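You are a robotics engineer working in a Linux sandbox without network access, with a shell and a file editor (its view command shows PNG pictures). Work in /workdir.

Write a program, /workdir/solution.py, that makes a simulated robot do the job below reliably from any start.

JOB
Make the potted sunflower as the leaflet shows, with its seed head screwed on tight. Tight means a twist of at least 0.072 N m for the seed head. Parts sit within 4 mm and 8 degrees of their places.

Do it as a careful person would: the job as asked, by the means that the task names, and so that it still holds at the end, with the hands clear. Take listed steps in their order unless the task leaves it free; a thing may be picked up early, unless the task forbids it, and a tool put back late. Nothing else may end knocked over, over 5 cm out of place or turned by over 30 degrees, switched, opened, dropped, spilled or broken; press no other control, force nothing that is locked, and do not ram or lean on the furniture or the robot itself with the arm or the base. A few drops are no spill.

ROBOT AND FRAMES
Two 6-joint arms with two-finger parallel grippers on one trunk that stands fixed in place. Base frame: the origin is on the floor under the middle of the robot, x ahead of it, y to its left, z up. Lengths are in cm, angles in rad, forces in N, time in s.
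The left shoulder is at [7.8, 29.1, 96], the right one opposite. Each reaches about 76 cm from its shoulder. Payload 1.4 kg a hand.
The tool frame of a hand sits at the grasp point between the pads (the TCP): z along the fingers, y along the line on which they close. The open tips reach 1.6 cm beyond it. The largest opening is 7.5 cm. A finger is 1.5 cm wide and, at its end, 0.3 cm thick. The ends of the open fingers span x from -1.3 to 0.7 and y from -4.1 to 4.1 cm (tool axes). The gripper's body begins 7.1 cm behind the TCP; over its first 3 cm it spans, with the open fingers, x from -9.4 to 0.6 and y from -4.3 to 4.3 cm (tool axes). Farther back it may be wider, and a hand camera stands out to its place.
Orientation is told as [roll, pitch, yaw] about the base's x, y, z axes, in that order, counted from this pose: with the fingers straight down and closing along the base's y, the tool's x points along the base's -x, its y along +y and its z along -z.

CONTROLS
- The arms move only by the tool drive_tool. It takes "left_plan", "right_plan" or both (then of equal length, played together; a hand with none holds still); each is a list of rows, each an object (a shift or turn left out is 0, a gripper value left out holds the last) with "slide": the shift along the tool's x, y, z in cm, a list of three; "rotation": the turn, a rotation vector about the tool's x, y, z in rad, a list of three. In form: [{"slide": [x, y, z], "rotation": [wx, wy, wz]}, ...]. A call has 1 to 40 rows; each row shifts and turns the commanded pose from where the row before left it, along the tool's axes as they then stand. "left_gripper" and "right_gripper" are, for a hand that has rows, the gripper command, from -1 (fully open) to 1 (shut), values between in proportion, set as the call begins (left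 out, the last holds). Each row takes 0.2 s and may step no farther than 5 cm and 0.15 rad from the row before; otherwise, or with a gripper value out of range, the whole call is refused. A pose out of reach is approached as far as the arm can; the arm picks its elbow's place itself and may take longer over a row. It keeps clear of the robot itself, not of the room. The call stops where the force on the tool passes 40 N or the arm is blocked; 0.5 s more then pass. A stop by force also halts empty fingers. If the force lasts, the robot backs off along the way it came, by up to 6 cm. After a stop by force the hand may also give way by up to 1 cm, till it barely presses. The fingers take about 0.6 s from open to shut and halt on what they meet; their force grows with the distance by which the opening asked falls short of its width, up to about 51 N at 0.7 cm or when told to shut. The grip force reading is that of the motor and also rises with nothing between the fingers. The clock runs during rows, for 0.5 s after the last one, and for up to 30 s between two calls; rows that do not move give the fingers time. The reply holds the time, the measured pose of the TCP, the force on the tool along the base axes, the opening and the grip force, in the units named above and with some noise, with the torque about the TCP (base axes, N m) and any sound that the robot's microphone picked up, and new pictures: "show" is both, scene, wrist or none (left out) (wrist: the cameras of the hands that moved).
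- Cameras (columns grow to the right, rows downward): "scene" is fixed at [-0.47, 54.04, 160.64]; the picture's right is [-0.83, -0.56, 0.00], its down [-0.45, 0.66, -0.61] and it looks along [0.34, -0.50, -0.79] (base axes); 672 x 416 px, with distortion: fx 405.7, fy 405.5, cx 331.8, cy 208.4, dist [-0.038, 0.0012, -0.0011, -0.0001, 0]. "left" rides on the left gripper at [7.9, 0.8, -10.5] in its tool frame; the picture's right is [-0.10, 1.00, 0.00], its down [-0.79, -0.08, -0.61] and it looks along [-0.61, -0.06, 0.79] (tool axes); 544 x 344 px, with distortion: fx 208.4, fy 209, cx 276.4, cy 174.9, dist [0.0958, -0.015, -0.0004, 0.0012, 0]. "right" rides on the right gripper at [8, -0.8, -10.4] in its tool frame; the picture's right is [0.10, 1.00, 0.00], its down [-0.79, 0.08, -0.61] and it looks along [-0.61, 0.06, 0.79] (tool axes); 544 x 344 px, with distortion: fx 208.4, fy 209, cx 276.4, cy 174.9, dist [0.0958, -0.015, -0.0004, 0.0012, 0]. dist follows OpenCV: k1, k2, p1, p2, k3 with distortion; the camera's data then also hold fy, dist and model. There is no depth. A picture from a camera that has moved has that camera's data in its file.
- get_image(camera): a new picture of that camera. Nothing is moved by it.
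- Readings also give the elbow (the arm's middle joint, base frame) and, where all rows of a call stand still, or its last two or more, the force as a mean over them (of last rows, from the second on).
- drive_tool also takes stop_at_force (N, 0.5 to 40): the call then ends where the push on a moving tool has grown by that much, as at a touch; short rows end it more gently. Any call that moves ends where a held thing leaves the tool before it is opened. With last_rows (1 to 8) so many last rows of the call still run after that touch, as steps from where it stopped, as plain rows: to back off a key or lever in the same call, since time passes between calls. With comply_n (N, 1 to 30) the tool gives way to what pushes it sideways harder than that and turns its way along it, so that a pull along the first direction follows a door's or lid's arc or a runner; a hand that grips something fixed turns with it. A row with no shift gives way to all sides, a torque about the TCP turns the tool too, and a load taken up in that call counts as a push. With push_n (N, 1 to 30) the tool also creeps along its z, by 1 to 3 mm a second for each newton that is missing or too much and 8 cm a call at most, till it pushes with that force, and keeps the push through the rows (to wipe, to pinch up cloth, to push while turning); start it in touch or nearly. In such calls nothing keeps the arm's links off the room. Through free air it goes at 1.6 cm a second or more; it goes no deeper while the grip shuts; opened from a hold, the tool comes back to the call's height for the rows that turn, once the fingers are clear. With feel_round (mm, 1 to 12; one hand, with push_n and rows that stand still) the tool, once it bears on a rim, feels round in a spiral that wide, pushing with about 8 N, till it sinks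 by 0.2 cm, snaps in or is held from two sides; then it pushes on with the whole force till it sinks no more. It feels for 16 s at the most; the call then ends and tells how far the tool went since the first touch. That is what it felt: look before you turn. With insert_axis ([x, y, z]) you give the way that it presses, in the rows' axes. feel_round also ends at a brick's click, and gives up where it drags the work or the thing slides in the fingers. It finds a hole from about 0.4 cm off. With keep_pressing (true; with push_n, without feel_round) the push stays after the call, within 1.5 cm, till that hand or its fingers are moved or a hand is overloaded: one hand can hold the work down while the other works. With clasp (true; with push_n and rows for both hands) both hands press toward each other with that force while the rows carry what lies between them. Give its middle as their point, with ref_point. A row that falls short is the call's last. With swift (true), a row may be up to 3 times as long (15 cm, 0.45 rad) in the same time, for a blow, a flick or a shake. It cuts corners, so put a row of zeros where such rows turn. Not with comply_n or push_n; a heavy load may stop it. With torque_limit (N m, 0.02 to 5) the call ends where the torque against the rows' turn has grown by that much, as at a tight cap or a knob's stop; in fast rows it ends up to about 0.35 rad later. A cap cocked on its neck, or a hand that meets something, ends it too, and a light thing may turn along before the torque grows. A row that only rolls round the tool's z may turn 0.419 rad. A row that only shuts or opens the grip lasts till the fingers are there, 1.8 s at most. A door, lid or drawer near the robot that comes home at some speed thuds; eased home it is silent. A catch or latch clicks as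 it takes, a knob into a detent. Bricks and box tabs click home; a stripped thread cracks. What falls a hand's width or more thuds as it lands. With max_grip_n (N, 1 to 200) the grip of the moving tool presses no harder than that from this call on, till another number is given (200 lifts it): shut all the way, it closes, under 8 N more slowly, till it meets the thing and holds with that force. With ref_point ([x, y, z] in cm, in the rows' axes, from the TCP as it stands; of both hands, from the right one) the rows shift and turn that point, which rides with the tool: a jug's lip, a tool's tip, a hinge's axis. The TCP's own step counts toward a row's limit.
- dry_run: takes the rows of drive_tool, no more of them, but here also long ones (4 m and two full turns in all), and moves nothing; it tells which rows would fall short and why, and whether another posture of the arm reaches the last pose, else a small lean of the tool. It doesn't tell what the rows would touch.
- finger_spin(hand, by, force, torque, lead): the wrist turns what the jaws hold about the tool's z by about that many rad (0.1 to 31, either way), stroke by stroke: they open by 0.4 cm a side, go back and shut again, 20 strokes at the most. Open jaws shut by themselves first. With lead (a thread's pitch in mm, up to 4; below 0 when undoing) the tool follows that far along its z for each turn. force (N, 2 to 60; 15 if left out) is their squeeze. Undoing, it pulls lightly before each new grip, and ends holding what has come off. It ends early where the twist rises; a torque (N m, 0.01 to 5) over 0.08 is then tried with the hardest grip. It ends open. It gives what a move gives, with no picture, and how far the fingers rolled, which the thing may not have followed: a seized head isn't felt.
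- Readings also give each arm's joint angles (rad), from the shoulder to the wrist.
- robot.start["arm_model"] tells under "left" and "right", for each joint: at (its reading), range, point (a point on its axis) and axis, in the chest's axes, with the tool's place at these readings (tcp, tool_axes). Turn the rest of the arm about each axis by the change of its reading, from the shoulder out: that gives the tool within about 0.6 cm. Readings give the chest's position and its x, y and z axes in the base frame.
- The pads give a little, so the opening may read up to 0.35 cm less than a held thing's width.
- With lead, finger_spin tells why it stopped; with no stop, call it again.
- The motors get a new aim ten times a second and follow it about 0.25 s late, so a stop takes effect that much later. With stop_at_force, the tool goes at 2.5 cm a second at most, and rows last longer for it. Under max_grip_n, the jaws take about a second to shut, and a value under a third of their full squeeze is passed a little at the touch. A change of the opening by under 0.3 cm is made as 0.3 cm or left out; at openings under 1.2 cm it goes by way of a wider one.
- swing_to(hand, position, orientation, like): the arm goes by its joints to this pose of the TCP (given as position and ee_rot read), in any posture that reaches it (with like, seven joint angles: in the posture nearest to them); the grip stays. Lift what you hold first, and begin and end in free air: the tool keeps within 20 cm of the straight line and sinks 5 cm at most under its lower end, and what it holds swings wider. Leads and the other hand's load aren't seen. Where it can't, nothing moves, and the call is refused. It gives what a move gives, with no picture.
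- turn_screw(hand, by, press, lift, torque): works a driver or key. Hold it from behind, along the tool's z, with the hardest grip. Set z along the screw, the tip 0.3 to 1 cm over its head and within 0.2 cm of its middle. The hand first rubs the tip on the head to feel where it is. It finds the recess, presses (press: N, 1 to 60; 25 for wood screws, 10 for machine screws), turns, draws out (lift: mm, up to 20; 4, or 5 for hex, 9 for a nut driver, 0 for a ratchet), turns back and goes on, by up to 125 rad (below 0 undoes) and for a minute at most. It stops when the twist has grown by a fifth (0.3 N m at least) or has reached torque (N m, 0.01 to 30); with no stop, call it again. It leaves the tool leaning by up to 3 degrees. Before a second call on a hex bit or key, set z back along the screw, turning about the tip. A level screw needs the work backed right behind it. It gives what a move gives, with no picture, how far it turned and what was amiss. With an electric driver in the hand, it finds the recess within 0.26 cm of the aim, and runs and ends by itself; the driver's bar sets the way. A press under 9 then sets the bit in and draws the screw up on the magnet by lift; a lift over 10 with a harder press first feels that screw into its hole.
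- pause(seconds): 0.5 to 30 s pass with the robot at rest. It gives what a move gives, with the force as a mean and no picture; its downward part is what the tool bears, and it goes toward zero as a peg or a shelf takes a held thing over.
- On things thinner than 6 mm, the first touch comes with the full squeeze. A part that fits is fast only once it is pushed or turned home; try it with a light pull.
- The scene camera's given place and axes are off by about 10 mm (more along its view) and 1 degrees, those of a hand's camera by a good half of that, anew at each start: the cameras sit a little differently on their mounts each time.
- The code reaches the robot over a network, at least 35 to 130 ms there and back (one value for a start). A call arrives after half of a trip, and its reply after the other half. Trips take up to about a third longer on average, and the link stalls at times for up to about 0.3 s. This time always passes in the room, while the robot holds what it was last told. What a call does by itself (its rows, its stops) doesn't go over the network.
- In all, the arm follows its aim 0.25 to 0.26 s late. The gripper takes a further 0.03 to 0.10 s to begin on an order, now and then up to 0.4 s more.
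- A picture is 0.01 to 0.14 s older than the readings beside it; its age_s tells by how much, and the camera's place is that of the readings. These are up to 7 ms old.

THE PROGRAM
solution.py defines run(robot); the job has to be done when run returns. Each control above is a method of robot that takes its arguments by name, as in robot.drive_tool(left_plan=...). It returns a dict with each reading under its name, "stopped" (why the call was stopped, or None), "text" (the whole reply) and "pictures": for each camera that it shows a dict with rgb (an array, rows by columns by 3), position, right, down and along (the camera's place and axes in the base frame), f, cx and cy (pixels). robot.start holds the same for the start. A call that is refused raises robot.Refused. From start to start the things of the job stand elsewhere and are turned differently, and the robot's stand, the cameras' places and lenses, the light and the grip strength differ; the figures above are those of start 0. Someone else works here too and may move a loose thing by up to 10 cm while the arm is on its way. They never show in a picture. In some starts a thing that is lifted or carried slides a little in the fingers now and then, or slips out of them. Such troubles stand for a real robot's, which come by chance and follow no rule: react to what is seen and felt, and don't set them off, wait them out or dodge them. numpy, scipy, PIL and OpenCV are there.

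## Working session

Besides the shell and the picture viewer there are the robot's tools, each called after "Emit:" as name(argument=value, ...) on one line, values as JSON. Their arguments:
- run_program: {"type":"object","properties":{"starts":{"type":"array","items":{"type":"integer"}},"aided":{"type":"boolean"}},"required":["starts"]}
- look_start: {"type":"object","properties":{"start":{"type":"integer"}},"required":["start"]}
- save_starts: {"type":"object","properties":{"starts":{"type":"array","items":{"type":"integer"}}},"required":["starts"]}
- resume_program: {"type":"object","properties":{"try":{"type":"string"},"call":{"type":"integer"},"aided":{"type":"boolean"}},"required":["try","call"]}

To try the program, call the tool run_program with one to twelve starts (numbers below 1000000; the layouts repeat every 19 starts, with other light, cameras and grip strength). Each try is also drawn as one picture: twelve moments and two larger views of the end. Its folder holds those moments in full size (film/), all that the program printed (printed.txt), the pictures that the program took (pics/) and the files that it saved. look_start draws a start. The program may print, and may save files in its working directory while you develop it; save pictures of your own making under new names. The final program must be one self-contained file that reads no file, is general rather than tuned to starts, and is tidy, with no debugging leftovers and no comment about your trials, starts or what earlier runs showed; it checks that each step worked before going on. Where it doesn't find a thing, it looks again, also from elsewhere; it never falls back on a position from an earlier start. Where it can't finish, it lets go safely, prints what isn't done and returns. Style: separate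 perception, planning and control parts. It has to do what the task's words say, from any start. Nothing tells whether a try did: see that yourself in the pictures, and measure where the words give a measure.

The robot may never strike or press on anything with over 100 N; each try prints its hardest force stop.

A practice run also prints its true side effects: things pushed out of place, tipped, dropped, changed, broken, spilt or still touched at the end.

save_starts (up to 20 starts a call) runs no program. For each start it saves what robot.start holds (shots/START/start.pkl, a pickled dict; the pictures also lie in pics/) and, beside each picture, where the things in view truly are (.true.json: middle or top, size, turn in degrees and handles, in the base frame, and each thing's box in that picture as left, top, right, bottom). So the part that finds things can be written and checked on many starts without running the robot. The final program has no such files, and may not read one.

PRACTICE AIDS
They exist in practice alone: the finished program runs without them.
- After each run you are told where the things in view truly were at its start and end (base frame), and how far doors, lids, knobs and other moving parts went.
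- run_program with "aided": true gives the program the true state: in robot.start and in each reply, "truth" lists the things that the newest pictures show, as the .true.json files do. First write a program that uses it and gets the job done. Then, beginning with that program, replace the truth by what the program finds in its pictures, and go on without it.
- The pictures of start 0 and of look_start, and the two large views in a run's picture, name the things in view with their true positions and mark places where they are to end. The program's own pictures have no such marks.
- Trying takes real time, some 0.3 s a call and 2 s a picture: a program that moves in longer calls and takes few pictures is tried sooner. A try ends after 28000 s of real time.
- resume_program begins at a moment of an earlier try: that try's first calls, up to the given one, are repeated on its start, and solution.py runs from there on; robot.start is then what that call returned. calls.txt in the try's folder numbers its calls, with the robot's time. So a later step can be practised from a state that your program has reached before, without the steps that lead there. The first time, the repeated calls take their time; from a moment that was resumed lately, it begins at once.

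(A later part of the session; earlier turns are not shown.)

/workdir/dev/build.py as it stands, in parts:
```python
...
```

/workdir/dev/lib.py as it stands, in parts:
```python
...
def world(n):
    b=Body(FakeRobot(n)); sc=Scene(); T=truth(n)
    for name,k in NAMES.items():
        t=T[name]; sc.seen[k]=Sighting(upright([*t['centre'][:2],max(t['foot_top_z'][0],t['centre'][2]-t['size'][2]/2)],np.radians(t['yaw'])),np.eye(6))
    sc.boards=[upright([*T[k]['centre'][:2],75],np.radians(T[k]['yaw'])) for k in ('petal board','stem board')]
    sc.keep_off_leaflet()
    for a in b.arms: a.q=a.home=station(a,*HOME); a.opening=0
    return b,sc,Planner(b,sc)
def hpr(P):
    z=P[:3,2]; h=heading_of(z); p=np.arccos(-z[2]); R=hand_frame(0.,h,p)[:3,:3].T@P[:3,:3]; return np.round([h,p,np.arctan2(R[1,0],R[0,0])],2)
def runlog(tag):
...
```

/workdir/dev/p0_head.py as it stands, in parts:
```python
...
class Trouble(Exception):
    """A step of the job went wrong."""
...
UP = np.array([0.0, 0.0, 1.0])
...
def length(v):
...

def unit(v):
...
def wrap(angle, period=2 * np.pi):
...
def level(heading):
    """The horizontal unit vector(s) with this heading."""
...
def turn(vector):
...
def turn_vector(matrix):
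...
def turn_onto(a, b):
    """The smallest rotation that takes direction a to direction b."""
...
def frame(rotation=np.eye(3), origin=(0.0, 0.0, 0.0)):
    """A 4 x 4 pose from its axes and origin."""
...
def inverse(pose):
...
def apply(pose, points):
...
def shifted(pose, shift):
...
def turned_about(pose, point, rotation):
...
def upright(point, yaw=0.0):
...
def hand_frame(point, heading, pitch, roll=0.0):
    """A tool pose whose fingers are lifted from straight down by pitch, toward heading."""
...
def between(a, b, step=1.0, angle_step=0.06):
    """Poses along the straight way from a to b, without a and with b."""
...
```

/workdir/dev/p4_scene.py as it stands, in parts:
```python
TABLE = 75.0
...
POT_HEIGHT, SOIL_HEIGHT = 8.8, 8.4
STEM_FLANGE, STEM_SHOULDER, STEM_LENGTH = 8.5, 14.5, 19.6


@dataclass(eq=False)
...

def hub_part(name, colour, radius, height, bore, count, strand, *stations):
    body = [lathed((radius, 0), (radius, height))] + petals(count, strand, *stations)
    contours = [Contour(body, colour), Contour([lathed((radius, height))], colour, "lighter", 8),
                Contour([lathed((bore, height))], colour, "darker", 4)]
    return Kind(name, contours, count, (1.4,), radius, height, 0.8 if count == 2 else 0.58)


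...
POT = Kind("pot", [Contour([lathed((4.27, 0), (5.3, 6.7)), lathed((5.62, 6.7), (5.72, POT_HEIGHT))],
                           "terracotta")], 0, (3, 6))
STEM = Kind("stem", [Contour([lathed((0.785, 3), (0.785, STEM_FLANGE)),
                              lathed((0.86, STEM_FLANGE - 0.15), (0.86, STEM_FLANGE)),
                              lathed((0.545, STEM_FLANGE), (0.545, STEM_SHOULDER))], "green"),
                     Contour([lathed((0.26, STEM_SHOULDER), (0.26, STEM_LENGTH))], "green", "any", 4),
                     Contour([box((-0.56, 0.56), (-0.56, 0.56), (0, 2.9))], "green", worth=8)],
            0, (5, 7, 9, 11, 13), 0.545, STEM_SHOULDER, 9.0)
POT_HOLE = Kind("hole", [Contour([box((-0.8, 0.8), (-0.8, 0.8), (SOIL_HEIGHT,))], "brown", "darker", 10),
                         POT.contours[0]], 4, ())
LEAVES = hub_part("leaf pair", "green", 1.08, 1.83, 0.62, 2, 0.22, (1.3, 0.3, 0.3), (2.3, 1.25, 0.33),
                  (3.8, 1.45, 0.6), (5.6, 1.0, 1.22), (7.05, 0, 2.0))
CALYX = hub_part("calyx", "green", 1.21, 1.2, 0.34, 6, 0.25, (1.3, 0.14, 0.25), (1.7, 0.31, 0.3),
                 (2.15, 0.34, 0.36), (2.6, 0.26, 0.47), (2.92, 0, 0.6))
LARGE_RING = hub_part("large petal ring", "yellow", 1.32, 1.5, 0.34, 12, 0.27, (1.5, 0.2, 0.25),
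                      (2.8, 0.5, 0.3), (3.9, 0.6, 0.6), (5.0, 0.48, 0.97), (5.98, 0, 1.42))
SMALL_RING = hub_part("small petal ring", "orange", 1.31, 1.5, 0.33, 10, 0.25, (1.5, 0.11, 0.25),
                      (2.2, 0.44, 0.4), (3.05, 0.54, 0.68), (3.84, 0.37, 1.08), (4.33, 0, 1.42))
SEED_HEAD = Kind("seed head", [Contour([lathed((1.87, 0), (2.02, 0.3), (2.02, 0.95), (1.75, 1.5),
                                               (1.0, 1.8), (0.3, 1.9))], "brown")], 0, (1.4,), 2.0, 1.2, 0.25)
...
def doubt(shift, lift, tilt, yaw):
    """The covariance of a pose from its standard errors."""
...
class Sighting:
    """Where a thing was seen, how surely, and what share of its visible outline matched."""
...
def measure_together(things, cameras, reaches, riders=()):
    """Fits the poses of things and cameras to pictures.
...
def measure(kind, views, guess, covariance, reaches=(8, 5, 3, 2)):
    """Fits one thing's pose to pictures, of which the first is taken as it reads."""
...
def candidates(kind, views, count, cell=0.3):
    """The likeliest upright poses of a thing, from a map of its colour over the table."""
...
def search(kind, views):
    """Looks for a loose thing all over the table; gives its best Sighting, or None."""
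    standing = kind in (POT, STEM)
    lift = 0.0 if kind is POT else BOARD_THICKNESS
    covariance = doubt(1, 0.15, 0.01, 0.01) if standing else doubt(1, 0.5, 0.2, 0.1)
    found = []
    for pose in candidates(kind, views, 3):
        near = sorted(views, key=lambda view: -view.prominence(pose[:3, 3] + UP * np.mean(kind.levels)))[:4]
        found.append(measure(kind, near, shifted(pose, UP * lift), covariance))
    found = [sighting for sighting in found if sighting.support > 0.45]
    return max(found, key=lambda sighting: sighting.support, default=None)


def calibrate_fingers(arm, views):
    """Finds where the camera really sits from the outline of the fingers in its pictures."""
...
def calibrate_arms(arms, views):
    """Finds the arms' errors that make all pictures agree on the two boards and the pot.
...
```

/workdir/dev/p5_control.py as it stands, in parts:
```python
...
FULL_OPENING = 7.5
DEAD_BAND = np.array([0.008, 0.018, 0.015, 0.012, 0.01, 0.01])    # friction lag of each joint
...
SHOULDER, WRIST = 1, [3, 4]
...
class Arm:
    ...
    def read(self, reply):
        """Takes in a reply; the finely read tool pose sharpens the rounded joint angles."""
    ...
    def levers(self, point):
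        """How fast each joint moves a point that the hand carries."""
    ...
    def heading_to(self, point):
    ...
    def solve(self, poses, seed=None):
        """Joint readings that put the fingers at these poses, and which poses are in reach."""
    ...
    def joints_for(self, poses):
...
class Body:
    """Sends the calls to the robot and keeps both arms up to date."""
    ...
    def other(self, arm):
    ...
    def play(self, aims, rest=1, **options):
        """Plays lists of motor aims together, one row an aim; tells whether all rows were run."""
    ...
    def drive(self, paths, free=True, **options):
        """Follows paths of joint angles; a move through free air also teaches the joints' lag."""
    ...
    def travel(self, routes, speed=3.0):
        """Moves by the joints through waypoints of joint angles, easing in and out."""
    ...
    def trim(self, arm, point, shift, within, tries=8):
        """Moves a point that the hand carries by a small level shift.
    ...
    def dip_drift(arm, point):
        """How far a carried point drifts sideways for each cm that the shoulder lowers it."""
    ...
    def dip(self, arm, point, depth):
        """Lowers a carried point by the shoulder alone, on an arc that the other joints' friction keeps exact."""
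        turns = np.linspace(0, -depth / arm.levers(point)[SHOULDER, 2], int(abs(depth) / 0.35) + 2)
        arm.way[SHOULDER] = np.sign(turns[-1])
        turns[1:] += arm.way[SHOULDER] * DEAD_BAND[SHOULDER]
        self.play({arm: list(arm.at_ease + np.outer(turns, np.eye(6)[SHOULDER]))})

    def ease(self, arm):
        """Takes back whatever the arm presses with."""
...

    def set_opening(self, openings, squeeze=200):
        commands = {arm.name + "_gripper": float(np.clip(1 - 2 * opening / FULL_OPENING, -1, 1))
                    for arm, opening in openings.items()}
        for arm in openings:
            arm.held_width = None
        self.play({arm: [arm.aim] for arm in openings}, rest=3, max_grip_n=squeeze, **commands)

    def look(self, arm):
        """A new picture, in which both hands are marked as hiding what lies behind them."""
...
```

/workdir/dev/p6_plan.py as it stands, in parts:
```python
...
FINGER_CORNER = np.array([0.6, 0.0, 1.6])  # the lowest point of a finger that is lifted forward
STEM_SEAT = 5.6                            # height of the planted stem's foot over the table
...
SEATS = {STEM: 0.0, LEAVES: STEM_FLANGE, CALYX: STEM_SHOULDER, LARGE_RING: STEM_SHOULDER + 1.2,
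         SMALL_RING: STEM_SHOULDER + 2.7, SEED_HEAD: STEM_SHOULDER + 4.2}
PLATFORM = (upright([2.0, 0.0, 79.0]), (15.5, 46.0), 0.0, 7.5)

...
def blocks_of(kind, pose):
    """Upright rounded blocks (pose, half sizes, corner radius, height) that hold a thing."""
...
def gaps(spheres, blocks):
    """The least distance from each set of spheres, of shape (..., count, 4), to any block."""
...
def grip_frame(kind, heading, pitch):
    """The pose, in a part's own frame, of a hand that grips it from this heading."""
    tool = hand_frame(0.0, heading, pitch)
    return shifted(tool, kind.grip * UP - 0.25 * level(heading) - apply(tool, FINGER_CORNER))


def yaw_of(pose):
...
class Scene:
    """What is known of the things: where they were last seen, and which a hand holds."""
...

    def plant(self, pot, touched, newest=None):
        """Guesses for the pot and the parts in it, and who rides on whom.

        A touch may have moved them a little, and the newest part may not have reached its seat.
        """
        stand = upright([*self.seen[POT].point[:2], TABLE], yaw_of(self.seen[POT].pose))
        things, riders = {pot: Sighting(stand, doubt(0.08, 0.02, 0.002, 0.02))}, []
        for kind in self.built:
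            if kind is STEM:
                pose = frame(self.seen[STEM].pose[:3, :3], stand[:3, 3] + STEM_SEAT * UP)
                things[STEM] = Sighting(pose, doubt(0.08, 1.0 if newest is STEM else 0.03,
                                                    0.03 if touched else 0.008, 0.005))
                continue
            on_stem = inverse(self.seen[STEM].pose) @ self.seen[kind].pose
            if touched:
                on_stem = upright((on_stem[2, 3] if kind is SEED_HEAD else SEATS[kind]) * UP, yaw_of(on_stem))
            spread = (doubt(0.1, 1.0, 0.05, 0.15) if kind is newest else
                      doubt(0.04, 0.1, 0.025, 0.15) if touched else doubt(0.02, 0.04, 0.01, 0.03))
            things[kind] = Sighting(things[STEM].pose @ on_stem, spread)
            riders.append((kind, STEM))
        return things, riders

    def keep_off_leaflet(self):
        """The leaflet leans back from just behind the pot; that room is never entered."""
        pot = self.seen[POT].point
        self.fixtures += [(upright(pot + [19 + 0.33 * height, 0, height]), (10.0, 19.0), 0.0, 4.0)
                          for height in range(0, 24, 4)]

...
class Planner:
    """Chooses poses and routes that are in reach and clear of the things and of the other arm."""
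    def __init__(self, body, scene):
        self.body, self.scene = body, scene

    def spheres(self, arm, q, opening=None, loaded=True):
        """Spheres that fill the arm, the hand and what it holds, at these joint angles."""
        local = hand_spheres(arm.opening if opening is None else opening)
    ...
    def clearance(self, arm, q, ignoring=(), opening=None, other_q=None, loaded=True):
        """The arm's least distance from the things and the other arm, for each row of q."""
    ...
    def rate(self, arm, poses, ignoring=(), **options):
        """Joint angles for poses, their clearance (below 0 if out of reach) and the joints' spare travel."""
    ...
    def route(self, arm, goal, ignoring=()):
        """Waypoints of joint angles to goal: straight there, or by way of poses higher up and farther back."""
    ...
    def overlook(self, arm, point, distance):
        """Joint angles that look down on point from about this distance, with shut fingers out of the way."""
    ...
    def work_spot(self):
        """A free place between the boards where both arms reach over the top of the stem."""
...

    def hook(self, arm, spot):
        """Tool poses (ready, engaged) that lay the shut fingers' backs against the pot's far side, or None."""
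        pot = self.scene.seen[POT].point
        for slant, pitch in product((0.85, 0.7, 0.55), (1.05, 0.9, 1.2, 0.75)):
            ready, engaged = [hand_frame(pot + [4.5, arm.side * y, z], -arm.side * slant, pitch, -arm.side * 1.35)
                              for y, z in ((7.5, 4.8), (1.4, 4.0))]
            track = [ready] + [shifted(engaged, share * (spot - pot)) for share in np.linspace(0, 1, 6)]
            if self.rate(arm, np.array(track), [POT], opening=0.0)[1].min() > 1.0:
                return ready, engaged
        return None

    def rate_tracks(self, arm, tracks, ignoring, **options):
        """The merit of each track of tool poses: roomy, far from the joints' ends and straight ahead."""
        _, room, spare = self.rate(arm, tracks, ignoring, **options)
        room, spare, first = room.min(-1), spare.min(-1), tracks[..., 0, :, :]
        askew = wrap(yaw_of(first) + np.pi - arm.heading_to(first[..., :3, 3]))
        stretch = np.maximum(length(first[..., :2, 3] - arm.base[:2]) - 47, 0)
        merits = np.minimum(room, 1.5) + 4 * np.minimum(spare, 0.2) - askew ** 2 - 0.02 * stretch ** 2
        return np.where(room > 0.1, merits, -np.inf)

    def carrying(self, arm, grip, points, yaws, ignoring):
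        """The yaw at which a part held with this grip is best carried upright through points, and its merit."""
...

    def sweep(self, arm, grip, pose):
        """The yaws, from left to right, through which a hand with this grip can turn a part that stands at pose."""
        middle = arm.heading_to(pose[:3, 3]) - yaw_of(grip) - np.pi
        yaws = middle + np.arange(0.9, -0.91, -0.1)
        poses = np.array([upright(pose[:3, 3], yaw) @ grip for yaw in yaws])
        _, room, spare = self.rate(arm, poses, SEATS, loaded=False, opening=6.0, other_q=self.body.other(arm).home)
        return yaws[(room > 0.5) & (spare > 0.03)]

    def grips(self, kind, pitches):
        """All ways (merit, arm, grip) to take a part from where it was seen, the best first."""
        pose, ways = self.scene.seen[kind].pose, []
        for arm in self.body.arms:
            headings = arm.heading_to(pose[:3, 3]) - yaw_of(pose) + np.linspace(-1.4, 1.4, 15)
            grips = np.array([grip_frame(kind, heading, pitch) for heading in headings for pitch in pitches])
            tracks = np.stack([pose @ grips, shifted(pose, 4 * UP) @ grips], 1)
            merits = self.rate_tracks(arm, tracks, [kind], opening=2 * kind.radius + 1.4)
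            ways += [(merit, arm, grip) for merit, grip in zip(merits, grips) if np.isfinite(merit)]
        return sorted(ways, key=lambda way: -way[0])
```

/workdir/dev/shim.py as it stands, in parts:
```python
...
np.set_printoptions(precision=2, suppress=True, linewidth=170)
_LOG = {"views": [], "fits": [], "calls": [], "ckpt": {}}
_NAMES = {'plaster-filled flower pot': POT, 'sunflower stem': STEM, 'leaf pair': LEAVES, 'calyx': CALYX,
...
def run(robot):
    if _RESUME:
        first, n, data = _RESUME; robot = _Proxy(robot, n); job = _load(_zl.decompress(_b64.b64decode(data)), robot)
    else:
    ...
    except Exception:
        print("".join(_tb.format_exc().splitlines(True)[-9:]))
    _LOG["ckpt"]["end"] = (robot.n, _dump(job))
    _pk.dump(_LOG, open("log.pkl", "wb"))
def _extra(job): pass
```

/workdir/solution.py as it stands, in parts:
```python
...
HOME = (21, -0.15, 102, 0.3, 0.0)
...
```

```bash
cd /workdir/dev; mkdir -p bak2; cp p*.py shim.py bak2/; python3 - <<'E'
import re
def sub(f,a,b,n=1):
    s=open(f).read(); assert s.count(a)>=1,(f,a); open(f,'w').write(s.replace(a,b) if n==0 else s.replace(a,b,n))
# ---- control
sub('p5_control.py','''        turns = np.linspace(0, -depth / arm.levers(point)[SHOULDER, 2], int(abs(depth) / 0.35) + 2)
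        arm.way[SHOULDER] = np.sign(turns[-1])
        turns[1:] += arm.way[SHOULDER] * DEAD_BAND[SHOULDER]
        self.play({arm: list(arm.at_ease + np.outer(turns, np.eye(6)[SHOULDER]))})
''','''        shoulder = np.eye(6)[SHOULDER]
        turns = np.linspace(0, -depth / arm.levers(point)[SHOULDER, 2], int(abs(depth) / 0.35) + 2)
        way, mark = np.sign(turns[-1]), arm.q[SHOULDER] + turns[-1]
        arm.way[SHOULDER] = way
        turns[1:] += way * DEAD_BAND[SHOULDER]
        self.play({arm: list(arm.at_ease + np.outer(turns, shoulder))})
        short = way * (mark - arm.q[SHOULDER])
        if short > 0.004:
            self.play({arm: [arm.aim + way * min(short, 0.014) * shoulder]})
''')
sub('p5_control.py','''    def set_opening(self''','''    def feel_twist(self, arm, readings):
        """The mean torque about the vertical with which the work pushes back, in N m."""
        twists = [arm.moment[2]]
        while len(twists) < readings:
            self.play({arm: [arm.aim]}, rest=0)
            twists.append(arm.moment[2])
        return np.mean(twists)

    def set_opening(self''')
# ---- scene kinds
sub('p4_scene.py','''def hub_part(name, colour, radius, height, bore, count, strand, *stations):''','''def hub_part(name, colour, radius, height, bore, grip, count, strand, *stations):''')
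sub('p4_scene.py','radius, height, 0.8 if count == 2 else 0.58)','radius, height, grip)')
sub('p4_scene.py','1.08, 1.83, 0.62, 2,','1.08, 1.83, 0.62, 0.8, 2,')
sub('p4_scene.py','1.21, 1.2, 0.34, 6,','1.21, 1.2, 0.34, 0.5, 6,')
sub('p4_scene.py','1.32, 1.5, 0.34, 12,','1.32, 1.5, 0.34, 0.78, 12,')
sub('p4_scene.py','1.31, 1.5, 0.33, 10,','1.31, 1.5, 0.33, 0.78, 10,')
sub('p4_scene.py','for pose in candidates(kind, views, 3):','for pose in candidates(kind, views, 4):')
sub('p4_scene.py','if sighting.support > 0.45]','if sighting.support > SURE]')
sub('p4_scene.py','''STEM_FLANGE, STEM_SHOULDER, STEM_LENGTH = 8.5, 14.5, 19.6
''','''STEM_FLANGE, STEM_SHOULDER, STEM_LENGTH = 8.5, 14.5, 19.6
SURE, LIKELY = 0.55, 0.4  # shares of a thing's outline that must match: to find it, and to follow it
''')
# ---- planning
sub('p6_plan.py','''PLATFORM =''','''THREAD_START = 19.1                        # where the seed head comes to rest before it is turned
PLATFORM =''')
sub('p6_plan.py','''    return shifted(tool, kind.grip * UP - 0.25 * level(heading) - apply(tool, FINGER_CORNER))
''','''    behind = 0.25 if kind in (STEM, SEED_HEAD) else 0.12
    return shifted(tool, kind.grip * UP - behind * level(heading) - apply(tool, FINGER_CORNER))


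def backed_off(kind, pose, grip, distance):
    """The hand's pose on its way in to a grip: the stem is met from the side, the others from above."""
    way = level(yaw_of(grip)) if kind is STEM else UP
    return pose @ shifted(grip, distance * way)


def pinch_frame(side, slant, pitch):
    """The pose, from the pot's foot, of shut fingers whose tips touch it behind its middle, too low to tip it."""
    tool = hand_frame(0.0, -side * slant, pitch, -side * 1.0)
    return shifted(tool, 5.0 * level(side * (1.7 - 0.7 * slant)) + 2.8 * UP - apply(tool, [0, 0, 1.6]))


def station(arm, reach, azimuth, height, pitch, swivel):
    """Joint angles for a place given from the arm's base; azimuth and swivel count toward the middle."""
    point = arm.base + reach * level(-arm.side * azimuth)
    return arm.joints_for(hand_frame([*point[:2], height], -arm.side * (azimuth + swivel), pitch))
''')
s=open('p6_plan.py').read()
a=s.index('    def plant(self'); b=s.index('    def keep_off_leaflet')
s=s[:a]+'''    def plant(self, pot, touched):
        """Guesses for the pot and the parts in it, which a touch may have moved a little, and who rides on whom."""
        stand = upright([*self.seen[POT].point[:2], TABLE], yaw_of(self.seen[POT].pose))
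        things, riders = {pot: Sighting(stand, doubt(0.08, 0.02, 0.002, 0.02))}, []
        for kind in self.built:
            if kind is STEM:
                pose = frame(self.seen[STEM].pose[:3, :3], stand[:3, 3] + STEM_SEAT * UP)
                things[STEM] = Sighting(pose, doubt(0.08, 0.03, 0.03 if touched else 0.008, 0.005))
                continue
            on_stem = inverse(self.seen[STEM].pose) @ self.seen[kind].pose
            if touched:
                on_stem = upright((on_stem[2, 3] if kind is SEED_HEAD else SEATS[kind]) * UP, yaw_of(on_stem))
            spread = doubt(0.04, 0.1, 0.025, 0.15) if touched else doubt(0.02, 0.04, 0.01, 0.03)
            things[kind] = Sighting(things[STEM].pose @ on_stem, spread)
            riders.append((kind, STEM))
        return things, riders

    def mate(self, kind):
        """The frame in which a part's seat is given: the stem's, or for the stem that of its seat in the pot."""
        if kind is STEM:
            return upright(self.seen[POT].point + STEM_SEAT * UP, yaw_of(self.seen[POT].pose))
        return self.seen[STEM].pose

    def over_seat(self, kind, pose):
        """How far a part at this pose is above its seat; infinite if it is not on the plant's axis."""
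        point = apply(inverse(self.mate(kind)), pose[:3, 3])
        return point[2] - SEATS[kind] if length(point[:2]) < 0.6 else np.inf

    def carried(self, arm):
        return arm.pose @ self.held[arm][1]

'''+s[b:]
s=s.replace('''        self.body, self.scene = body, scene

    def spheres''','''        self.body, self.scene = body, scene
        self.home = {arm: station(arm, 21, -0.15, 102, 0.3, 0.0) for arm in body.arms}

    def spheres''')
s=s.replace("other_q=self.body.other(arm).home)","\n                                   other_q=self.home[self.body.other(arm)])").replace("opening=6.0, \n","opening=6.0,\n")
a=s.index('    def hook(self'); b=s.index('    def rate_tracks')
s=s[:a]+'''    def pull(self):
        """The shift that brings the pot toward its work spot, and each hand's pinch on it."""
        pot = self.scene.seen[POT].point
        whole = (self.work_spot() - pot) * [1, 1, 0]
        for share in (1.0, 0.75, 0.5):
            pinches = {}
            for arm, (slant, pitch) in product(self.body.arms, PINCHES):
                pinch = pinch_frame(arm.side, slant, pitch)
                track = [shifted(pinch, pot + part * share * whole + [0, arm.side * out, 0])
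                         for part, out in product(np.linspace(0, 1, 5), (0, 2.2))]
                if arm not in pinches and self.rate(arm, np.array(track), [POT], opening=0.0)[1].min() > 0.8:
                    pinches[arm] = pinch
            if len(pinches) == 2:
                return share * whole, pinches
        return np.zeros(3), {}

'''+s[b:]
s=s.replace('''PLATFORM =''','''PINCHES = ((1.0, 0.95), (1.0, 0.85), (1.0, 1.05), (0.85, 0.95), (0.85, 1.1), (0.7, 1.1))  # slant, pitch
PLATFORM =''')
s=s.replace('''            tracks = np.stack([pose @ grips, shifted(pose, 4 * UP) @ grips], 1)
            merits = self.rate_tracks(arm, tracks, [kind], opening=2 * kind.radius + 1.4)
''','''            tracks = np.array([[pose @ grip, backed_off(kind, pose, grip, 4.5), shifted(pose @ grip, 4 * UP)]
                               for grip in grips])
            merits = self.rate_tracks(arm, tracks, ignoring, opening=2 * kind.radius + 1.4)
            merits -= 1.5 * np.tile(pitches, len(headings))
''').replace("def grips(self, kind, pitches):","def grips(self, kind, pitches, ignoring):")
open('p6_plan.py','w').write(s)
E
cat > p7_job.py <<'E'
# ==================================================================================== job

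# places to look from: reach, azimuth, height, pitch, swivel
SURVEY = ((24, 0.0, 100, 0.0, 0.0), (27, 0.65, 100, 0.15, 0.0), (34, 0.55, 100, 0.55, -0.55),
          (28, -0.25, 99, 0.4, 0.65))
ELSEWHERE = ((30, -0.5, 102, 0.35, 0.0), (42, 0.0, 102, 0.6, 0.0), (44, 0.3, 104, 0.7, 0.5),
             (20, 0.9, 102, 0.0, 0.3))
PITCHES = {STEM: (0.9, 0.8, 1.0), SEED_HEAD: (0.5, 0.6)}
SQUEEZE, TURNING_SQUEEZE = 25.0, 7.0  # N
TIGHT = 0.12                          # N m; the twist to be felt, with a margin over the 0.072 asked for


class Hands:
    """Moves of the hands that are planned round the things and steered by sight."""

    def __init__(self, robot):
        self.body, self.scene = Body(robot), Scene()
        self.planner = Planner(self.body, self.scene)
        self.taken_at = {}  # arm: where its fingers took what they hold

    def go(self, arm, q, ignoring=()):
        if q is None:
            raise Trouble(f"the {arm.name} arm has no room where it is needed")
        if not self.body.travel({arm: self.planner.route(arm, q, ignoring)}):
            raise Trouble(f"the {arm.name} arm was stopped on its way")

    def go_to(self, arm, pose):
        q, room, _ = self.planner.rate(arm, pose[None])
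        self.go(arm, q[0] if room[0] > -1 else None)

    def rest(self, *arms):
        for arm in arms:
            if np.abs(arm.q - self.planner.home[arm]).max() > 0.06:
                self.go(arm, self.planner.home[arm])
            if arm.opening > 0.2 and arm not in self.scene.held:
                self.body.set_opening({arm: 0.0})
            arm.drift = np.eye(4)

    def watch(self, holder, point, elevation, track=()):
        """Brings the other hand's camera to see point, clear of the holder and of its track of tool poses."""
        arm = self.body.other(holder)
        holder_q = np.array([holder.q, *(holder.solve(pose)[0] for pose in track)])
        self.go(arm, self.planner.watch(arm, point, elevation, holder_q))

    def observe(self, arm, kind, spread=0.7):
        """Measures a part anew with the camera of the hand that is at it."""
        covariance = doubt(spread, 0.4, 0.01, 0.001) if kind is STEM else doubt(spread, 0.6 * spread, 0.1, 0.1)
        seen = measure(kind, [self.body.look(arm)], self.scene.seen[kind].pose, covariance, (16, 11, 7, 4, 3, 2))
        if seen.support < LIKELY:
            raise Trouble(f"the {kind.name} is not where it was")
        self.scene.seen[kind] = seen
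        return seen.pose

    def fit_plant(self, views, touched=True, pot=POT, newest=None):
        """Fits the plant, what is held and perhaps a new part's guess (kind, pose in its mate) to both views."""
        things, riders = self.scene.plant(pot, touched)
        for arm, (kind, _) in self.scene.held.items():
            spread = doubt(0.25, 0.25, 0.08, 0.08) if touched else doubt(0.1, 0.1, 0.03, 0.03)
            spread[5, 5] *= 1e-3 if kind is STEM else 1
            things[kind] = Sighting(self.scene.carried(arm), spread)
            riders.append((kind, views[arm]))
        if newest:
            kind, pose = newest
            things[kind] = Sighting(self.scene.mate(kind) @ pose, doubt(0.1, 1.0, 0.05, 0.005 if kind is STEM else 0.2))
            riders += [(kind, STEM)] * (kind is not STEM)
        slack = doubt(0.5, 0.3, 0.01, 0.01) if touched else doubt(0.2, 0.15, 0.005, 0.005)
        found, cameras = measure_together(things, {view: slack for view in views.values()},
                                          (16, 11, 7, 4, 3, 2, 2) if touched else (7, 4, 3, 2, 2), riders)
        found[POT] = found.pop(pot)
        return found, cameras

    def adopt(self, found, cameras):
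        """Takes over a fit of the plant, and corrects both arms by it."""
        for view, camera in cameras.items():
            view.arm.drift = camera @ inverse(view.camera) @ view.arm.drift
        for arm, (kind, _) in self.scene.held.items():
            self.scene.held[arm] = kind, inverse(arm.pose) @ found.pop(kind).pose
        self.scene.seen.update(found)

    def sight(self, touched=True, pot=POT):
        """Measures the plant and what is held with both cameras."""
        found, cameras = self.fit_plant({arm: self.body.look(arm) for arm in self.body.arms}, touched, pot)
        for kind in [STEM if self.scene.built else POT] + [kind for kind, _ in self.scene.held.values()]:
            if found[kind].support < LIKELY:
                raise Trouble(f"the {kind.name} is not where it should be")
        self.adopt(found, cameras)

    def see_on_plant(self, kind, yaw):
        """Looks with both cameras for a part on the plant's axis, from its seat up; tells whether it is there."""
        views = {arm: self.body.look(arm) for arm in self.body.arms}
        top = SOIL_HEIGHT - STEM_SEAT if kind is STEM else STEM_LENGTH
        turns = np.arange(0, 2 * np.pi / kind.repeats - 0.1, 0.52) if kind.repeats else [0.0]
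        for turned, height in product(turns, np.arange(SEATS[kind], top, 1.2)):
            found, cameras = self.fit_plant(views, newest=(kind, upright(height * UP, yaw + turned)))
            if found[kind].support > SURE:
                self.adopt(found, cameras)
                return True
        return False

    def grasp(self, arm, kind, grip):
        """Steers the fingers round a part by sight and grips it."""
        body, scene = self.body, self.scene
        body.set_opening({arm: 2 * kind.radius + (2.4 if kind is STEM else 1.5)})
        self.go_to(arm, backed_off(kind, scene.seen[kind].pose, grip, 4.5))
        pose = self.observe(arm, kind)
        for attempt in range(5):
            body.slide(arm, backed_off(kind, pose, grip, 1.7), 0.6)
            body.slide(arm, self.observe(arm, kind) @ grip, 0.5, free=False)
            pose = self.observe(arm, kind)
            miss = turn(-UP * yaw_of(grip)) @ (apply(inverse(pose), arm.pose[:3, 3]) - grip[:3, 3])
            print("  pick", miss, arm.force)
            room = [0.4, 0.5, 0.6] if kind is STEM else [0.25, 0.45, 0.45 if arm.force[2] > 3 else 0.2]
            if np.all(np.abs(miss) < np.array(room) * (1 + 0.2 * attempt)):
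                break
        else:
            raise Trouble(f"the fingers could not be brought round the {kind.name}")
        body.set_opening({arm: 0.0}, SQUEEZE)
        if abs(arm.opening - 2 * kind.radius + 0.15) > 0.45:
            raise Trouble(f"the fingers did not close on the {kind.name}")
        scene.held[arm] = kind, inverse(arm.pose) @ self.observe(arm, kind, 0.3)
        print("  corner", turn(-UP * yaw_of(grip)) @ apply(inverse(scene.held[arm][1]), FINGER_CORNER), arm.opening)
        arm.held_width, self.taken_at[arm] = arm.opening, arm.pose
        del scene.seen[kind]

    def let_go(self, arm):
        """Opens the fingers and draws them back."""
        body = self.body
        body.ease(arm)
        if arm in self.scene.held:
            kind = self.scene.held[arm][0]
            self.scene.seen[kind] = Sighting(self.scene.carried(arm), doubt(0.3, 0.3, 0.03, 0.03))
            del self.scene.held[arm]
        body.set_opening({arm: min(arm.opening + 1.8, FULL_OPENING)})
        self.draw_back(arm)

    def draw_back(self, arm):
        """Draws the fingers back along themselves, as far as the arm's reach allows."""
        path = between(arm.pose, arm.pose @ frame(origin=[0, 0, -4.5]), 0.6)
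        self.body.drive({arm: arm.solve(path)[0]})

    def place(self, arm, kind, height, twist=0.0, speed=0.3, free=False):
        """Slides the held part, upright, to this height on its mate's axis."""
        part, mate = self.scene.carried(arm), self.scene.mate(kind)
        swing = turn(UP * twist) @ turn_onto(part[:3, 2], mate[:3, 2])
        goal = shifted(turned_about(arm.pose, part[:3, 3], swing), apply(mate, height * UP) - part[:3, 3])
        self.body.slide(arm, goal, speed, free=free)

    def height_of(self, arm, kind):
        """How high the held part is in its mate's frame."""
        return apply(inverse(self.scene.mate(kind)), self.scene.carried(arm)[:3, 3])[2]

    def line_up(self, arm, kind, height, within, offset, twist):
        """Brings the held part over this height on its mate's axis; gives how far over it is."""
        body, gap = self.body, 0.65
        for attempt in range(16):
            self.sight(attempt == 0, POT_HOLE if kind is STEM else POT)
            part, mate = self.scene.carried(arm), self.scene.mate(kind)
            point, entry = part[:3, 3], apply(mate, height * UP) + offset
            rise, drift = point[2] - entry[2], body.dip_drift(arm, point)
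            miss = (entry - point - drift * rise) * [1, 1, 0]
            spin = wrap(yaw_of(mate) + twist - yaw_of(part), np.pi / 2) if kind is STEM else 0.0
            swing = turn(UP * spin) @ turn_onto(part[:3, 2], mate[:3, 2])
            print("line", self.body.robot.n, miss[:2], round(rise, 2), turn_vector(swing).round(3))
            if length(miss) > 0.5 or length(turn_vector(swing)) > 0.04 + 0.004 * attempt or rise > 1.5:
                target = entry + (UP - drift) * (gap + 0.1 + min(0.4 * length(miss), 1.0))
                body.slide(arm, shifted(turned_about(arm.pose, point, swing), target - point), 0.5)
            elif not 0.2 + 0.5 * length(miss) < rise < 1.15:
                body.dip(arm, point, rise - gap)
            elif length(miss) > within * (1 + 0.06 * attempt):
                body.trim(arm, point, miss, 0.7 * within)
            else:
                return rise
        raise Trouble(f"the {kind.name} could not be lined up")

    def enter(self, arm, kind, height, within):
        """Sets the held part into, or over, the opening at this height of its mate, till it has sunk in."""
        sink = 0.25 if kind is SEED_HEAD else 0.4
        for attempt, twist in enumerate((0.0, 0.1, -0.1, 0.0, 0.2, -0.2, 0.05, 0.3, -0.3)):
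            offset = 0.05 * (attempt > 1) * level(2.4 * attempt) * np.sqrt(attempt / 2)
            rise = self.line_up(arm, kind, height, within, offset, twist)
            self.body.dip(arm, self.scene.carried(arm)[:3, 3], rise + 0.9)
            self.sight()
            depth = height - self.height_of(arm, kind)
            print("dip", height, apply(inverse(self.scene.mate(kind)), self.scene.carried(arm)[:3, 3]), arm.force)
            if depth > sink:
                return
            self.body.dip(arm, self.scene.carried(arm)[:3, 3], -0.6 - max(depth, 0))
        raise Trouble(f"the {kind.name} would not go in")

    def swing(self, arm, grip, centre, start, end, free=False):
        """Turns a hand with this grip about the vertical through centre, from one yaw to another."""
        yaws = np.linspace(start, end, int(abs(end - start) / 0.1) + 2)[1:]
        path = arm.joints_for(np.array([upright(centre, yaw) @ grip for yaw in yaws]))
        if not self.body.drive({arm: path}, free):
            raise Trouble(f"the {arm.name} hand was stopped in its turn")


class Job(Hands):
    """The steps of the leaflet, each with its checks."""

    def survey(self):
        """Looks over the bench, calibrates both arms by it and finds all things."""
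        body, scene, views = self.body, self.scene, []
        for arm in body.arms:
            if arm.pose[2, 3] < 98:
                body.slide(arm, hand_frame([*arm.pose[:2, 3], 100], 0.0, 0.35), 2.0)
        for index, place in enumerate(SURVEY):
            body.travel({arm: [station(arm, *place)] for arm in body.arms})
            views += [body.look(arm) for arm in body.arms]
            if index == 0:
                body.set_opening({arm: 0.0 for arm in body.arms})
                views += [body.look(arm) for arm in body.arms]
        for arm in body.arms:
            calibrate_fingers(arm, [view for view in views if view.arm is arm])
        views = views[2:]
        calibrate_arms(body.arms, views)
        scene.boards = list(calibrate_arms(body.arms, views))
        for kind in (POT, *SEATS):
            self.note(kind, search(kind, views))
        scene.keep_off_leaflet()

    def note(self, kind, sighting):
        """Takes in what a search found.  The stem stands square to its board."""
        self.scene.seen.pop(kind, None)
        if sighting and kind is STEM:
            board = min(self.scene.boards, key=lambda pose: length(pose[:3, 3] - sighting.point))
            sighting.pose = upright(sighting.point, yaw_of(board))
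        if sighting:
            self.scene.seen[kind] = sighting

    def find(self, kind):
        """Looks for a loose thing over the whole bench, from more and more places."""
        views, found = [], None
        for index, place in enumerate(SURVEY + ELSEWHERE):
            for arm in self.body.arms:
                q = station(arm, *place)
                if self.planner.clearance(arm, q[None])[0] > 2:
                    self.go(arm, q)
                    views.append(self.body.look(arm))
            found = search(kind, views) if index else None
            if found:
                break
        self.note(kind, found)
        self.rest(*self.body.arms)
        if not found:
            raise Trouble(f"the {kind.name} is nowhere to be seen")

    def measure_pot(self):
        """Measures the pot and the yaw of its square hole from close by."""
        views = []
        for arm in self.body.arms:
            self.go(arm, self.planner.overlook(arm, self.scene.seen[POT].point + SOIL_HEIGHT * UP, 19))
            views.append(self.body.look(arm))
            self.rest(arm)
        pot = measure(POT, views, self.scene.seen[POT].pose, doubt(2, 0.3, 0.005, 0.005), (30, 20, 12, 8, 5, 3))
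        if pot.support < SURE:
            raise Trouble("the pot is not where it should be")
        tries = [measure(POT_HOLE, views, upright(pot.point, yaw), doubt(0.3, 0.3, 0.005, 0.2), (4, 3, 2, 2))
                 for yaw in np.arange(4) * np.pi / 8]
        best = max(tries, key=lambda sighting: sighting.support)
        self.scene.seen[POT] = Sighting(upright([*best.point[:2], TABLE], yaw_of(best.pose)), best.covariance)

    def pull_pot(self, pull, pinches):
        """Draws the pot along between the fingertips of both hands."""
        body, scene = self.body, self.scene

        def poses(shift, out):
            return {arm: shifted(pinch, scene.seen[POT].point + shift + [0, arm.side * out, 0])
                    for arm, pinch in pinches.items()}

        def slide(starts, goals, free):
            body.drive({arm: arm.joints_for(between(starts[arm], goals[arm], 0.6)) for arm in goals}, free)

        for arm, ready in poses(0, 2.2).items():
            self.go_to(arm, ready)
        self.sight()
        drawn = pull + 1.2 * unit(pull)
        slide({arm: arm.pose for arm in pinches}, poses(0, -1.7), False)
        slide(poses(0, -1.7), poses(drawn, -1.7), False)
        slide({arm: arm.pose for arm in pinches}, poses(drawn + UP, 3.0), True)
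        scene.seen[POT].pose = shifted(scene.seen[POT].pose, pull)
        print("pull to", scene.seen[POT].point)
        self.rest(*body.arms)

    def fetch_pot(self):
        """Brings the pot to where both arms reach over the top of the stem."""
        for attempt in range(3):
            try:
                pull, pinches = self.planner.pull()
                if length(pull) > 1.5:
                    self.pull_pot(pull, pinches)
                self.measure_pot()
                if attempt or length(self.planner.pull()[0]) < 4:
                    return
            except Trouble as trouble:
                print(f"Trying again: {trouble}.")
                self.rest(*self.body.arms)
                self.find(POT)
        raise Trouble("the pot could not be brought within reach")

    def take(self, kind):
        """Picks up a part so that it can be carried to its seat, and holds it over the plant, watched."""
        planner, scene, mate = self.planner, self.scene, self.scene.mate(kind)
        top = SOIL_HEIGHT - STEM_SEAT if kind is STEM else STEM_LENGTH
        on_plant = scene.over_seat(kind, scene.seen[kind].pose) < top - SEATS[kind] + 0.5
        points = apply(mate, np.outer([top + 2, SEATS[kind] + 1.6 * (kind is LEAVES)], UP))
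        yaws = yaw_of(mate) + np.arange(0, 6.28, np.pi / 2 if kind is STEM else 0.15)
        ignoring, ways, known = [kind, *scene.built], [], {}
        for merit, arm, grip in planner.grips(kind, PITCHES.get(kind, (0.5, 0.6, 0.7)), ignoring if on_plant else [kind]):
            key = (arm, round(grip[2, 2], 3), round(yaw_of(grip), 3) if kind is STEM else 0)
            if key not in known:
                known[key] = planner.carrying(arm, grip, points, yaws, ignoring)[1]
            ways.append((merit + known[key], arm, grip))
        merit, arm, grip = max(ways, key=lambda way: way[0], default=(-np.inf, None, None))
        if not np.isfinite(merit):
            raise Trouble(f"neither hand can take the {kind.name} where it lies")
        print("take", kind.name, arm.name, round(merit, 1), round(np.arccos(-grip[2, 2]), 2))
        self.grasp(arm, kind, grip)
        grip, yaw = inverse(scene.held[arm][1]), yaw_of(scene.carried(arm))
        if not on_plant:
            self.body.slide(arm, shifted(arm.pose, 5 * UP), 0.5)
            yaw, _ = planner.carrying(arm, grip, points, yaws, ignoring)
            self.go_to(arm, upright(points[0], yaw) @ grip)
        track = [upright(point, yaw) @ grip for point in points]
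        if kind is SEED_HEAD:
            track += [upright(points[1], yaw) @ grip for yaw in planner.sweep(arm, grip, points[1])[::3]]
        self.watch(arm, apply(mate, (top + (kind is STEM)) * UP), 0.5 if kind is STEM else 0.1, track)
        return arm

    def plant_stem(self, arm):
        """Sets the stem's square foot into the pot's hole, and works it down to the bottom."""
        lead_in = SOIL_HEIGHT - STEM_SEAT - 0.3
        if self.height_of(arm, STEM) > lead_in - 0.4:
            self.enter(arm, STEM, lead_in, 0.09)
        twists, before = [0.0, 0.09, -0.18, 0.27, -0.36, 0.18], np.inf
        while twists:
            height = self.height_of(arm, STEM)
            if height < 0.45:
                return
            twist = twists.pop(0) if height > before - 0.3 else 0.0
            self.place(arm, STEM, max(height - 1.3, -0.3), twist)
            self.sight()
            before = height
            print("stem", twist, apply(inverse(self.scene.mate(STEM)), self.scene.carried(arm)[:3, 3]), self.scene.carried(arm)[:2, 2], arm.force)

    def thread_on(self, arm, kind):
        """Passes a part's bore over the stem's tip, and for the leaves over its shoulder, down toward the seat."""
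        steps = {STEM_LENGTH: 0.15, STEM_SHOULDER: 0.055} if kind is LEAVES else {STEM_LENGTH: 0.05}
        for step, within in steps.items():
            if step < STEM_LENGTH and self.height_of(arm, kind) > step + 1:
                self.place(arm, kind, step + 0.7)
            if self.height_of(arm, kind) > step - 0.25:
                self.enter(arm, kind, step, within)
        if kind is SEED_HEAD:
            self.start_thread(arm)
        else:
            self.place(arm, kind, SEATS[kind] + (1.6 if kind is LEAVES else 0.2))

    def start_thread(self, arm):
        """Turns the seed head back on the thread's start, then on as far as the hand goes."""
        head = self.scene.carried(arm)
        centre, grip = head[:3, 3] - 0.2 * UP, inverse(upright(head[:3, 3], yaw_of(head))) @ arm.pose
        yaws = self.planner.sweep(arm, grip, centre)
        self.swing(arm, grip, centre, yaws.mean() + wrap(yaw_of(head) - yaws.mean()), yaws[0])
        self.swing(arm, grip, centre, yaws[0], yaws[-1])

    def seated(self, kind):
        room = THREAD_START - SEATS[kind] + 0.2 if kind is SEED_HEAD else 0.3
        seen = self.scene.seen[kind]
        print("check", kind.name, round(self.scene.over_seat(kind, seen.pose), 2), round(seen.tilt, 3), round(seen.support, 2))
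        return self.scene.over_seat(kind, seen.pose) < room and seen.tilt < 0.12

    def add(self, kind):
        """Puts one part in its place; after a mishap it is looked for and taken again."""
        scene = self.scene
        for _ in range(5):
            try:
                if kind not in scene.seen:
                    self.find(kind)
                arm = self.take(kind)
                self.plant_stem(arm) if kind is STEM else self.thread_on(arm, kind)
                yaw = yaw_of(inverse(scene.mate(kind)) @ scene.carried(arm))
                self.let_go(arm)
                if not self.see_on_plant(kind, yaw):
                    raise Trouble(f"the {kind.name} did not stay on the plant")
                self.rest(arm, self.body.other(arm))
            except Trouble as trouble:
                print(f"Trying again: {trouble}.")
                self.clear_hands()
                self.look_for(kind)
            if kind in scene.seen and self.seated(kind):
                scene.built.append(kind)
                return
        raise Trouble(f"the {kind.name} could not be put in its place")

    def clear_hands(self):
        """Frees both hands and takes them home.  A part that is not yet on the plant is put back."""
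        body, scene = self.body, self.scene
        for arm, (kind, _) in list(scene.held.items()):
            top = SOIL_HEIGHT - STEM_SEAT if kind is STEM else STEM_LENGTH
            if arm.held_width is None:
                del scene.held[arm]
            elif scene.over_seat(kind, scene.carried(arm)) > top - SEATS[kind] - 0.2:
                body.slide(arm, shifted(arm.pose, 2 * UP), 0.5)
                self.rest(body.other(arm))
                arm.drift = np.eye(4)
                self.go(arm, arm.joints_for(shifted(self.taken_at[arm], 5 * UP)))
                body.slide(arm, self.taken_at[arm], 0.4, free=False)
        for arm in sorted(body.arms, key=lambda arm: self.planner.clearance(arm, arm.q[None])[0]):
            if arm in scene.held or self.planner.clearance(arm, arm.q[None])[0] < 1.5:
                self.let_go(arm)
            self.rest(arm)

    def face_plant(self, height):
        """Brings both cameras to see the plant at this height over the table."""
        point = self.scene.seen[POT].point + height * UP
        for arm in self.body.arms:
            self.watch(self.body.other(arm), point, 0.25)

    def look_for(self, kind):
        """After a mishap: sees whether the part is on the plant; if not, it counts as lost."""
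        self.scene.seen.pop(kind, None)
        self.face_plant(STEM_SEAT + (8 if kind is STEM else (SEATS[kind] + STEM_LENGTH) / 2))
        self.see_on_plant(kind, 0.0)
        self.rest(*self.body.arms)

    def tighten(self):
        """Screws the seed head down, stroke by stroke, till the twist is felt."""
        body, scene, planner = self.body, self.scene, self.planner
        centre = scene.seen[SEED_HEAD].point
        grips = [shifted(grip_frame(SEED_HEAD, 0.0, pitch), -0.25 * UP) for pitch in (0.5, 0.6)]
        yaws, arm, grip = max(((planner.sweep(arm, grip, centre), arm, grip) for grip in grips for arm in body.arms),
                              key=lambda way: len(way[0]) - 0.01 * length(way[1].base - centre))
        body.set_opening({arm: 5.5})
        self.go_to(arm, upright(centre + 4 * UP, yaws[0]) @ grip)
        self.watch(arm, centre, 0.1, [upright(centre, yaw) @ grip for yaw in yaws[::3]])
        marks, free_twists = np.linspace(yaws[0], yaws[-1], 5), []
        for stroke in range(int(40 / (yaws[0] - yaws[-1]))):
            for attempt in range(4):
                self.sight()
                centre = scene.seen[SEED_HEAD].point
                goal = upright(centre, yaws[0]) @ grip
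                miss = goal[:3, 3] - arm.pose[:3, 3]
                if length(miss[:2]) < 0.4 and abs(miss[2]) < 0.25:
                    break
                body.slide(arm, goal, 0.5)
            body.set_opening({arm: 0.0}, TURNING_SQUEEZE)
            row = []
            for start, end in zip(marks, marks[1:]):
                self.swing(arm, grip, centre - 0.15 * UP, start, end)
                friction = np.clip(np.median(free_twists), 0, 0.2) if len(free_twists) > 3 else 0.05
                row.append(arm.moment[2])
                if arm.moment[2] - friction > 0.75 * TIGHT and body.feel_twist(arm, 5) - friction > TIGHT:
                    print("tight", stroke, np.array(row), friction, scene.over_seat(SEED_HEAD, scene.seen[SEED_HEAD].pose))
                    self.let_go(arm)
                    self.sight()
                    self.rest(arm, body.other(arm))
                    return
                free_twists.append(arm.moment[2])
            print("stroke", stroke, attempt, miss, np.array(row), arm.opening, round(scene.over_seat(SEED_HEAD, scene.seen[SEED_HEAD].pose), 2))
            body.ease(arm)
            body.set_opening({arm: 5.5})
            self.swing(arm, grip, centre, yaws[-1], yaws[0], free=True)
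        raise Trouble("the seed head did not come tight")

    def steps(self):
        return [self.survey, self.fetch_pot] + [lambda kind=kind: self.add(kind) for kind in SEATS] + [self.tighten]


def run(robot):
    for step in Job(robot).steps():
        step()
E
python3 - <<'E'
def sub(f,a,b):
    s=open(f).read(); assert a in s,(f,a); open(f,'w').write(s.replace(a,b,1))
sub('p6_plan.py','''    def sweep(self, arm, grip, pose):
        """The yaws, from left to right, through which a hand with this grip can turn a part that stands at pose."""
        middle = arm.heading_to(pose[:3, 3]) - yaw_of(grip) - np.pi
        yaws = middle + np.arange(0.9, -0.91, -0.1)
        poses = np.array([upright(pose[:3, 3], yaw) @ grip for yaw in yaws])''','''    def sweep(self, arm, grip, centre):
        """The yaws, clockwise, through which a hand with this grip can turn a part that stands at centre."""
        yaws = arm.heading_to(centre) - yaw_of(grip) - np.pi + np.arange(0.9, -0.91, -0.1)
        poses = np.array([upright(centre, yaw) @ grip for yaw in yaws])''')
sub('lib.py',"a.q=a.home=station(a,*HOME); a.opening=0\n    return b,sc,Planner(b,sc)","a.opening=0\n    pl=Planner(b,sc)\n    for a in b.arms: a.q=pl.home[a]\n    return b,sc,pl")
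# shim: full log to a file, short summary on the console
s=open('shim.py').read()
s=s.replace('_LOG = {','''import builtins as _bi
_TXT = []
def print(*a, **k):
    line = " ".join(map(str, a)); _TXT.append(line)
    if line.startswith(("Try", "  !", "  ~", "END", "Not", "  File", "Trace")): _bi.print(line[:400])
_LOG = {''',1)
s=s.replace('''print("".join(_tb.format_exc().splitlines(True)[-9:]))''','''_TXT.append(_tb.format_exc()); print("END", _tb.format_exc().splitlines()[-1], [l.strip()[-30:] for l in _tb.format_exc().splitlines() if "File" in l][-3:])''')
s=s.replace('''    _pk.dump(_LOG''','''    open("out.txt", "w").write("\\n".join(_TXT) + "\\n"); print("END", [l for l in _TXT if l.startswith("step")][-1:], [l for l in _TXT if l.startswith("tight")])
    _pk.dump(_LOG''')
open('shim.py','w').write(s)
E
cat > t.py <<'E'
from lib import *
for n in range(19):
    b,sc,pl=world(n); t=time.time(); p,h=pl.pull(); print(n,sc.seen[POT].point[:2],p[:2].round(1),[hpr(x)[:2] for x in h.values()],[round(float(length((sc.seen[POT].point+p-a.base)[:2])),1) for a in b.arms],round(time.time()-t,1))
E
python3 t.py; python3 build.py
```

```text
0 [53.8  5.6] [-14.6  -4. ] [array([-1.  ,  0.95]), array([1.  , 0.95])] [43.7, 45.8] 0.0
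1 [55.5  7.5] [-13.3  -3. ] [array([-1.  ,  0.95]), array([1.  , 0.95])] [44.2, 50.0] 0.0
2 [ 42.7 -10.3] [-8.7  4. ] [array([-1.  ,  0.95]), array([1.  , 0.95])] [45.8, 36.7] 0.0
3 [50.  -3.7] [-9.7  4. ] [array([-1.  ,  0.95]), array([1.  , 0.95])] [45.4, 45.8] 0.0
4 [38.2  4.3] [0. 0.] [array([-1.  ,  0.95]), array([1.  , 0.95])] [41.2, 47.1] 0.0
5 [43. -4.] [-4.  2.] [array([-1.  ,  0.95]), array([1.  , 0.95])] [46.0, 43.3] 0.0
6 [47.5  1.5] [0. 0.] [] [50.4, 52.1] 0.2
7 [61.1  2.6] [-18.9  -3. ] [array([-1.  ,  0.95]), array([1.  , 0.85])] [47.2, 46.7] 0.0
8 [44.8 -4.4] [-7.8  1. ] [array([-1.  ,  0.95]), array([1.  , 0.95])] [45.6, 40.9] 0.0
9 [49.2  4.6] [-10.3  -1. ] [array([-1.  ,  0.95]), array([1.  , 0.95])] [42.2, 47.0] 0.0
10 [53.6 -1.7] [-13.2   1. ] [array([-1.  ,  0.95]), array([1.  , 0.95])] [46.1, 45.2] 0.0
11 [45.6 -9.8] [-8.7  1.5] [array([-1.  ,  0.95]), array([1.  , 0.95])] [49.2, 37.8] 0.1
12 [49.2  3.8] [-9.2 -3. ] [array([-1.  ,  0.95]), array([1.  , 0.95])] [44.8, 45.9] 0.0
13 [54.  11.6] [-15.3  -2. ] [array([-1.  ,  0.95]), array([1.  , 0.95])] [38.5, 51.3] 0.0
14 [53.8  1.4] [-9.3 -1. ] [array([-1.  ,  0.95]), array([1.  , 0.95])] [48.6, 49.1] 0.0
15 [51.1 -3.2] [-11.1   2. ] [array([-1.  ,  0.95]), array([1.  , 0.95])] [46.1, 44.6] 0.0
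16 [44.3 -3.9] [-5.3  2. ] [array([-1.  ,  0.95]), array([1.  , 0.95])] [45.9, 43.3] 0.0
17 [61.9  6.1] [-20.3  -6. ] [array([-1.  ,  0.95]), array([1.  , 0.95])] [46.5, 46.6] 0.0
18 [49.2  1.8] [-9.2 -1. ] [array([-1.  ,  0.95]), array([1.  , 0.95])] [44.8, 45.9] 0.0
1760 lines
```

```bash
cd /workdir/dev; cat > t.py <<'E'
from lib import *
b,sc,pl=world(6); pot=sc.seen[POT].point; a=b.right
print({k.name:s.point.round(1).tolist() for k,s in sc.seen.items()})
for sh in (0,.25,.5,.75,1):
    T=shifted(pinch_frame(-1,1.,.95),pot+sh*np.array([-7,-1,0])+[0,-2.2,0]); q,room,_=pl.rate(a,T[None],[POT],opening=0.); S=pl.spheres(a,q[0],0.)
    g={k.name:gaps(S[:,None],blocks_of(k,s.pose)) for k,s in sc.seen.items() if k is not POT}
    k=min(g,key=lambda k:g[k].min()); print(sh,room,k,g[k].min().round(1),g[k].argmin(),S[g[k].argmin()].round(1))
E
python3 t.py
```

```text
{'pot': [47.5, 1.5, 75.0], 'stem': [49.2, -29.8, 75.8], 'leaf pair': [38.4, -34.3, 75.8], 'calyx': [41.9, 17.8, 75.8], 'large petal ring': [36.9, 39.6, 75.9], 'small petal ring': [43.1, -10.6, 75.8], 'seed head': [32.4, 2.9, 75.0]}
0 [1.795] small petal ring 1.8 9 [48.8 -8.3 80.   1.2]
0.25 [1.197] small petal ring 1.2 8 [48.2 -7.  79.3  1.3]
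0.5 [0.535] small petal ring 0.5 8 [46.5 -7.2 79.3  1.3]
0.75 [0.126] small petal ring 0.1 7 [44.6 -6.3 78.2  0.6]
1 [0.127] small petal ring 0.1 7 [42.9 -6.5 78.2  0.6]
```

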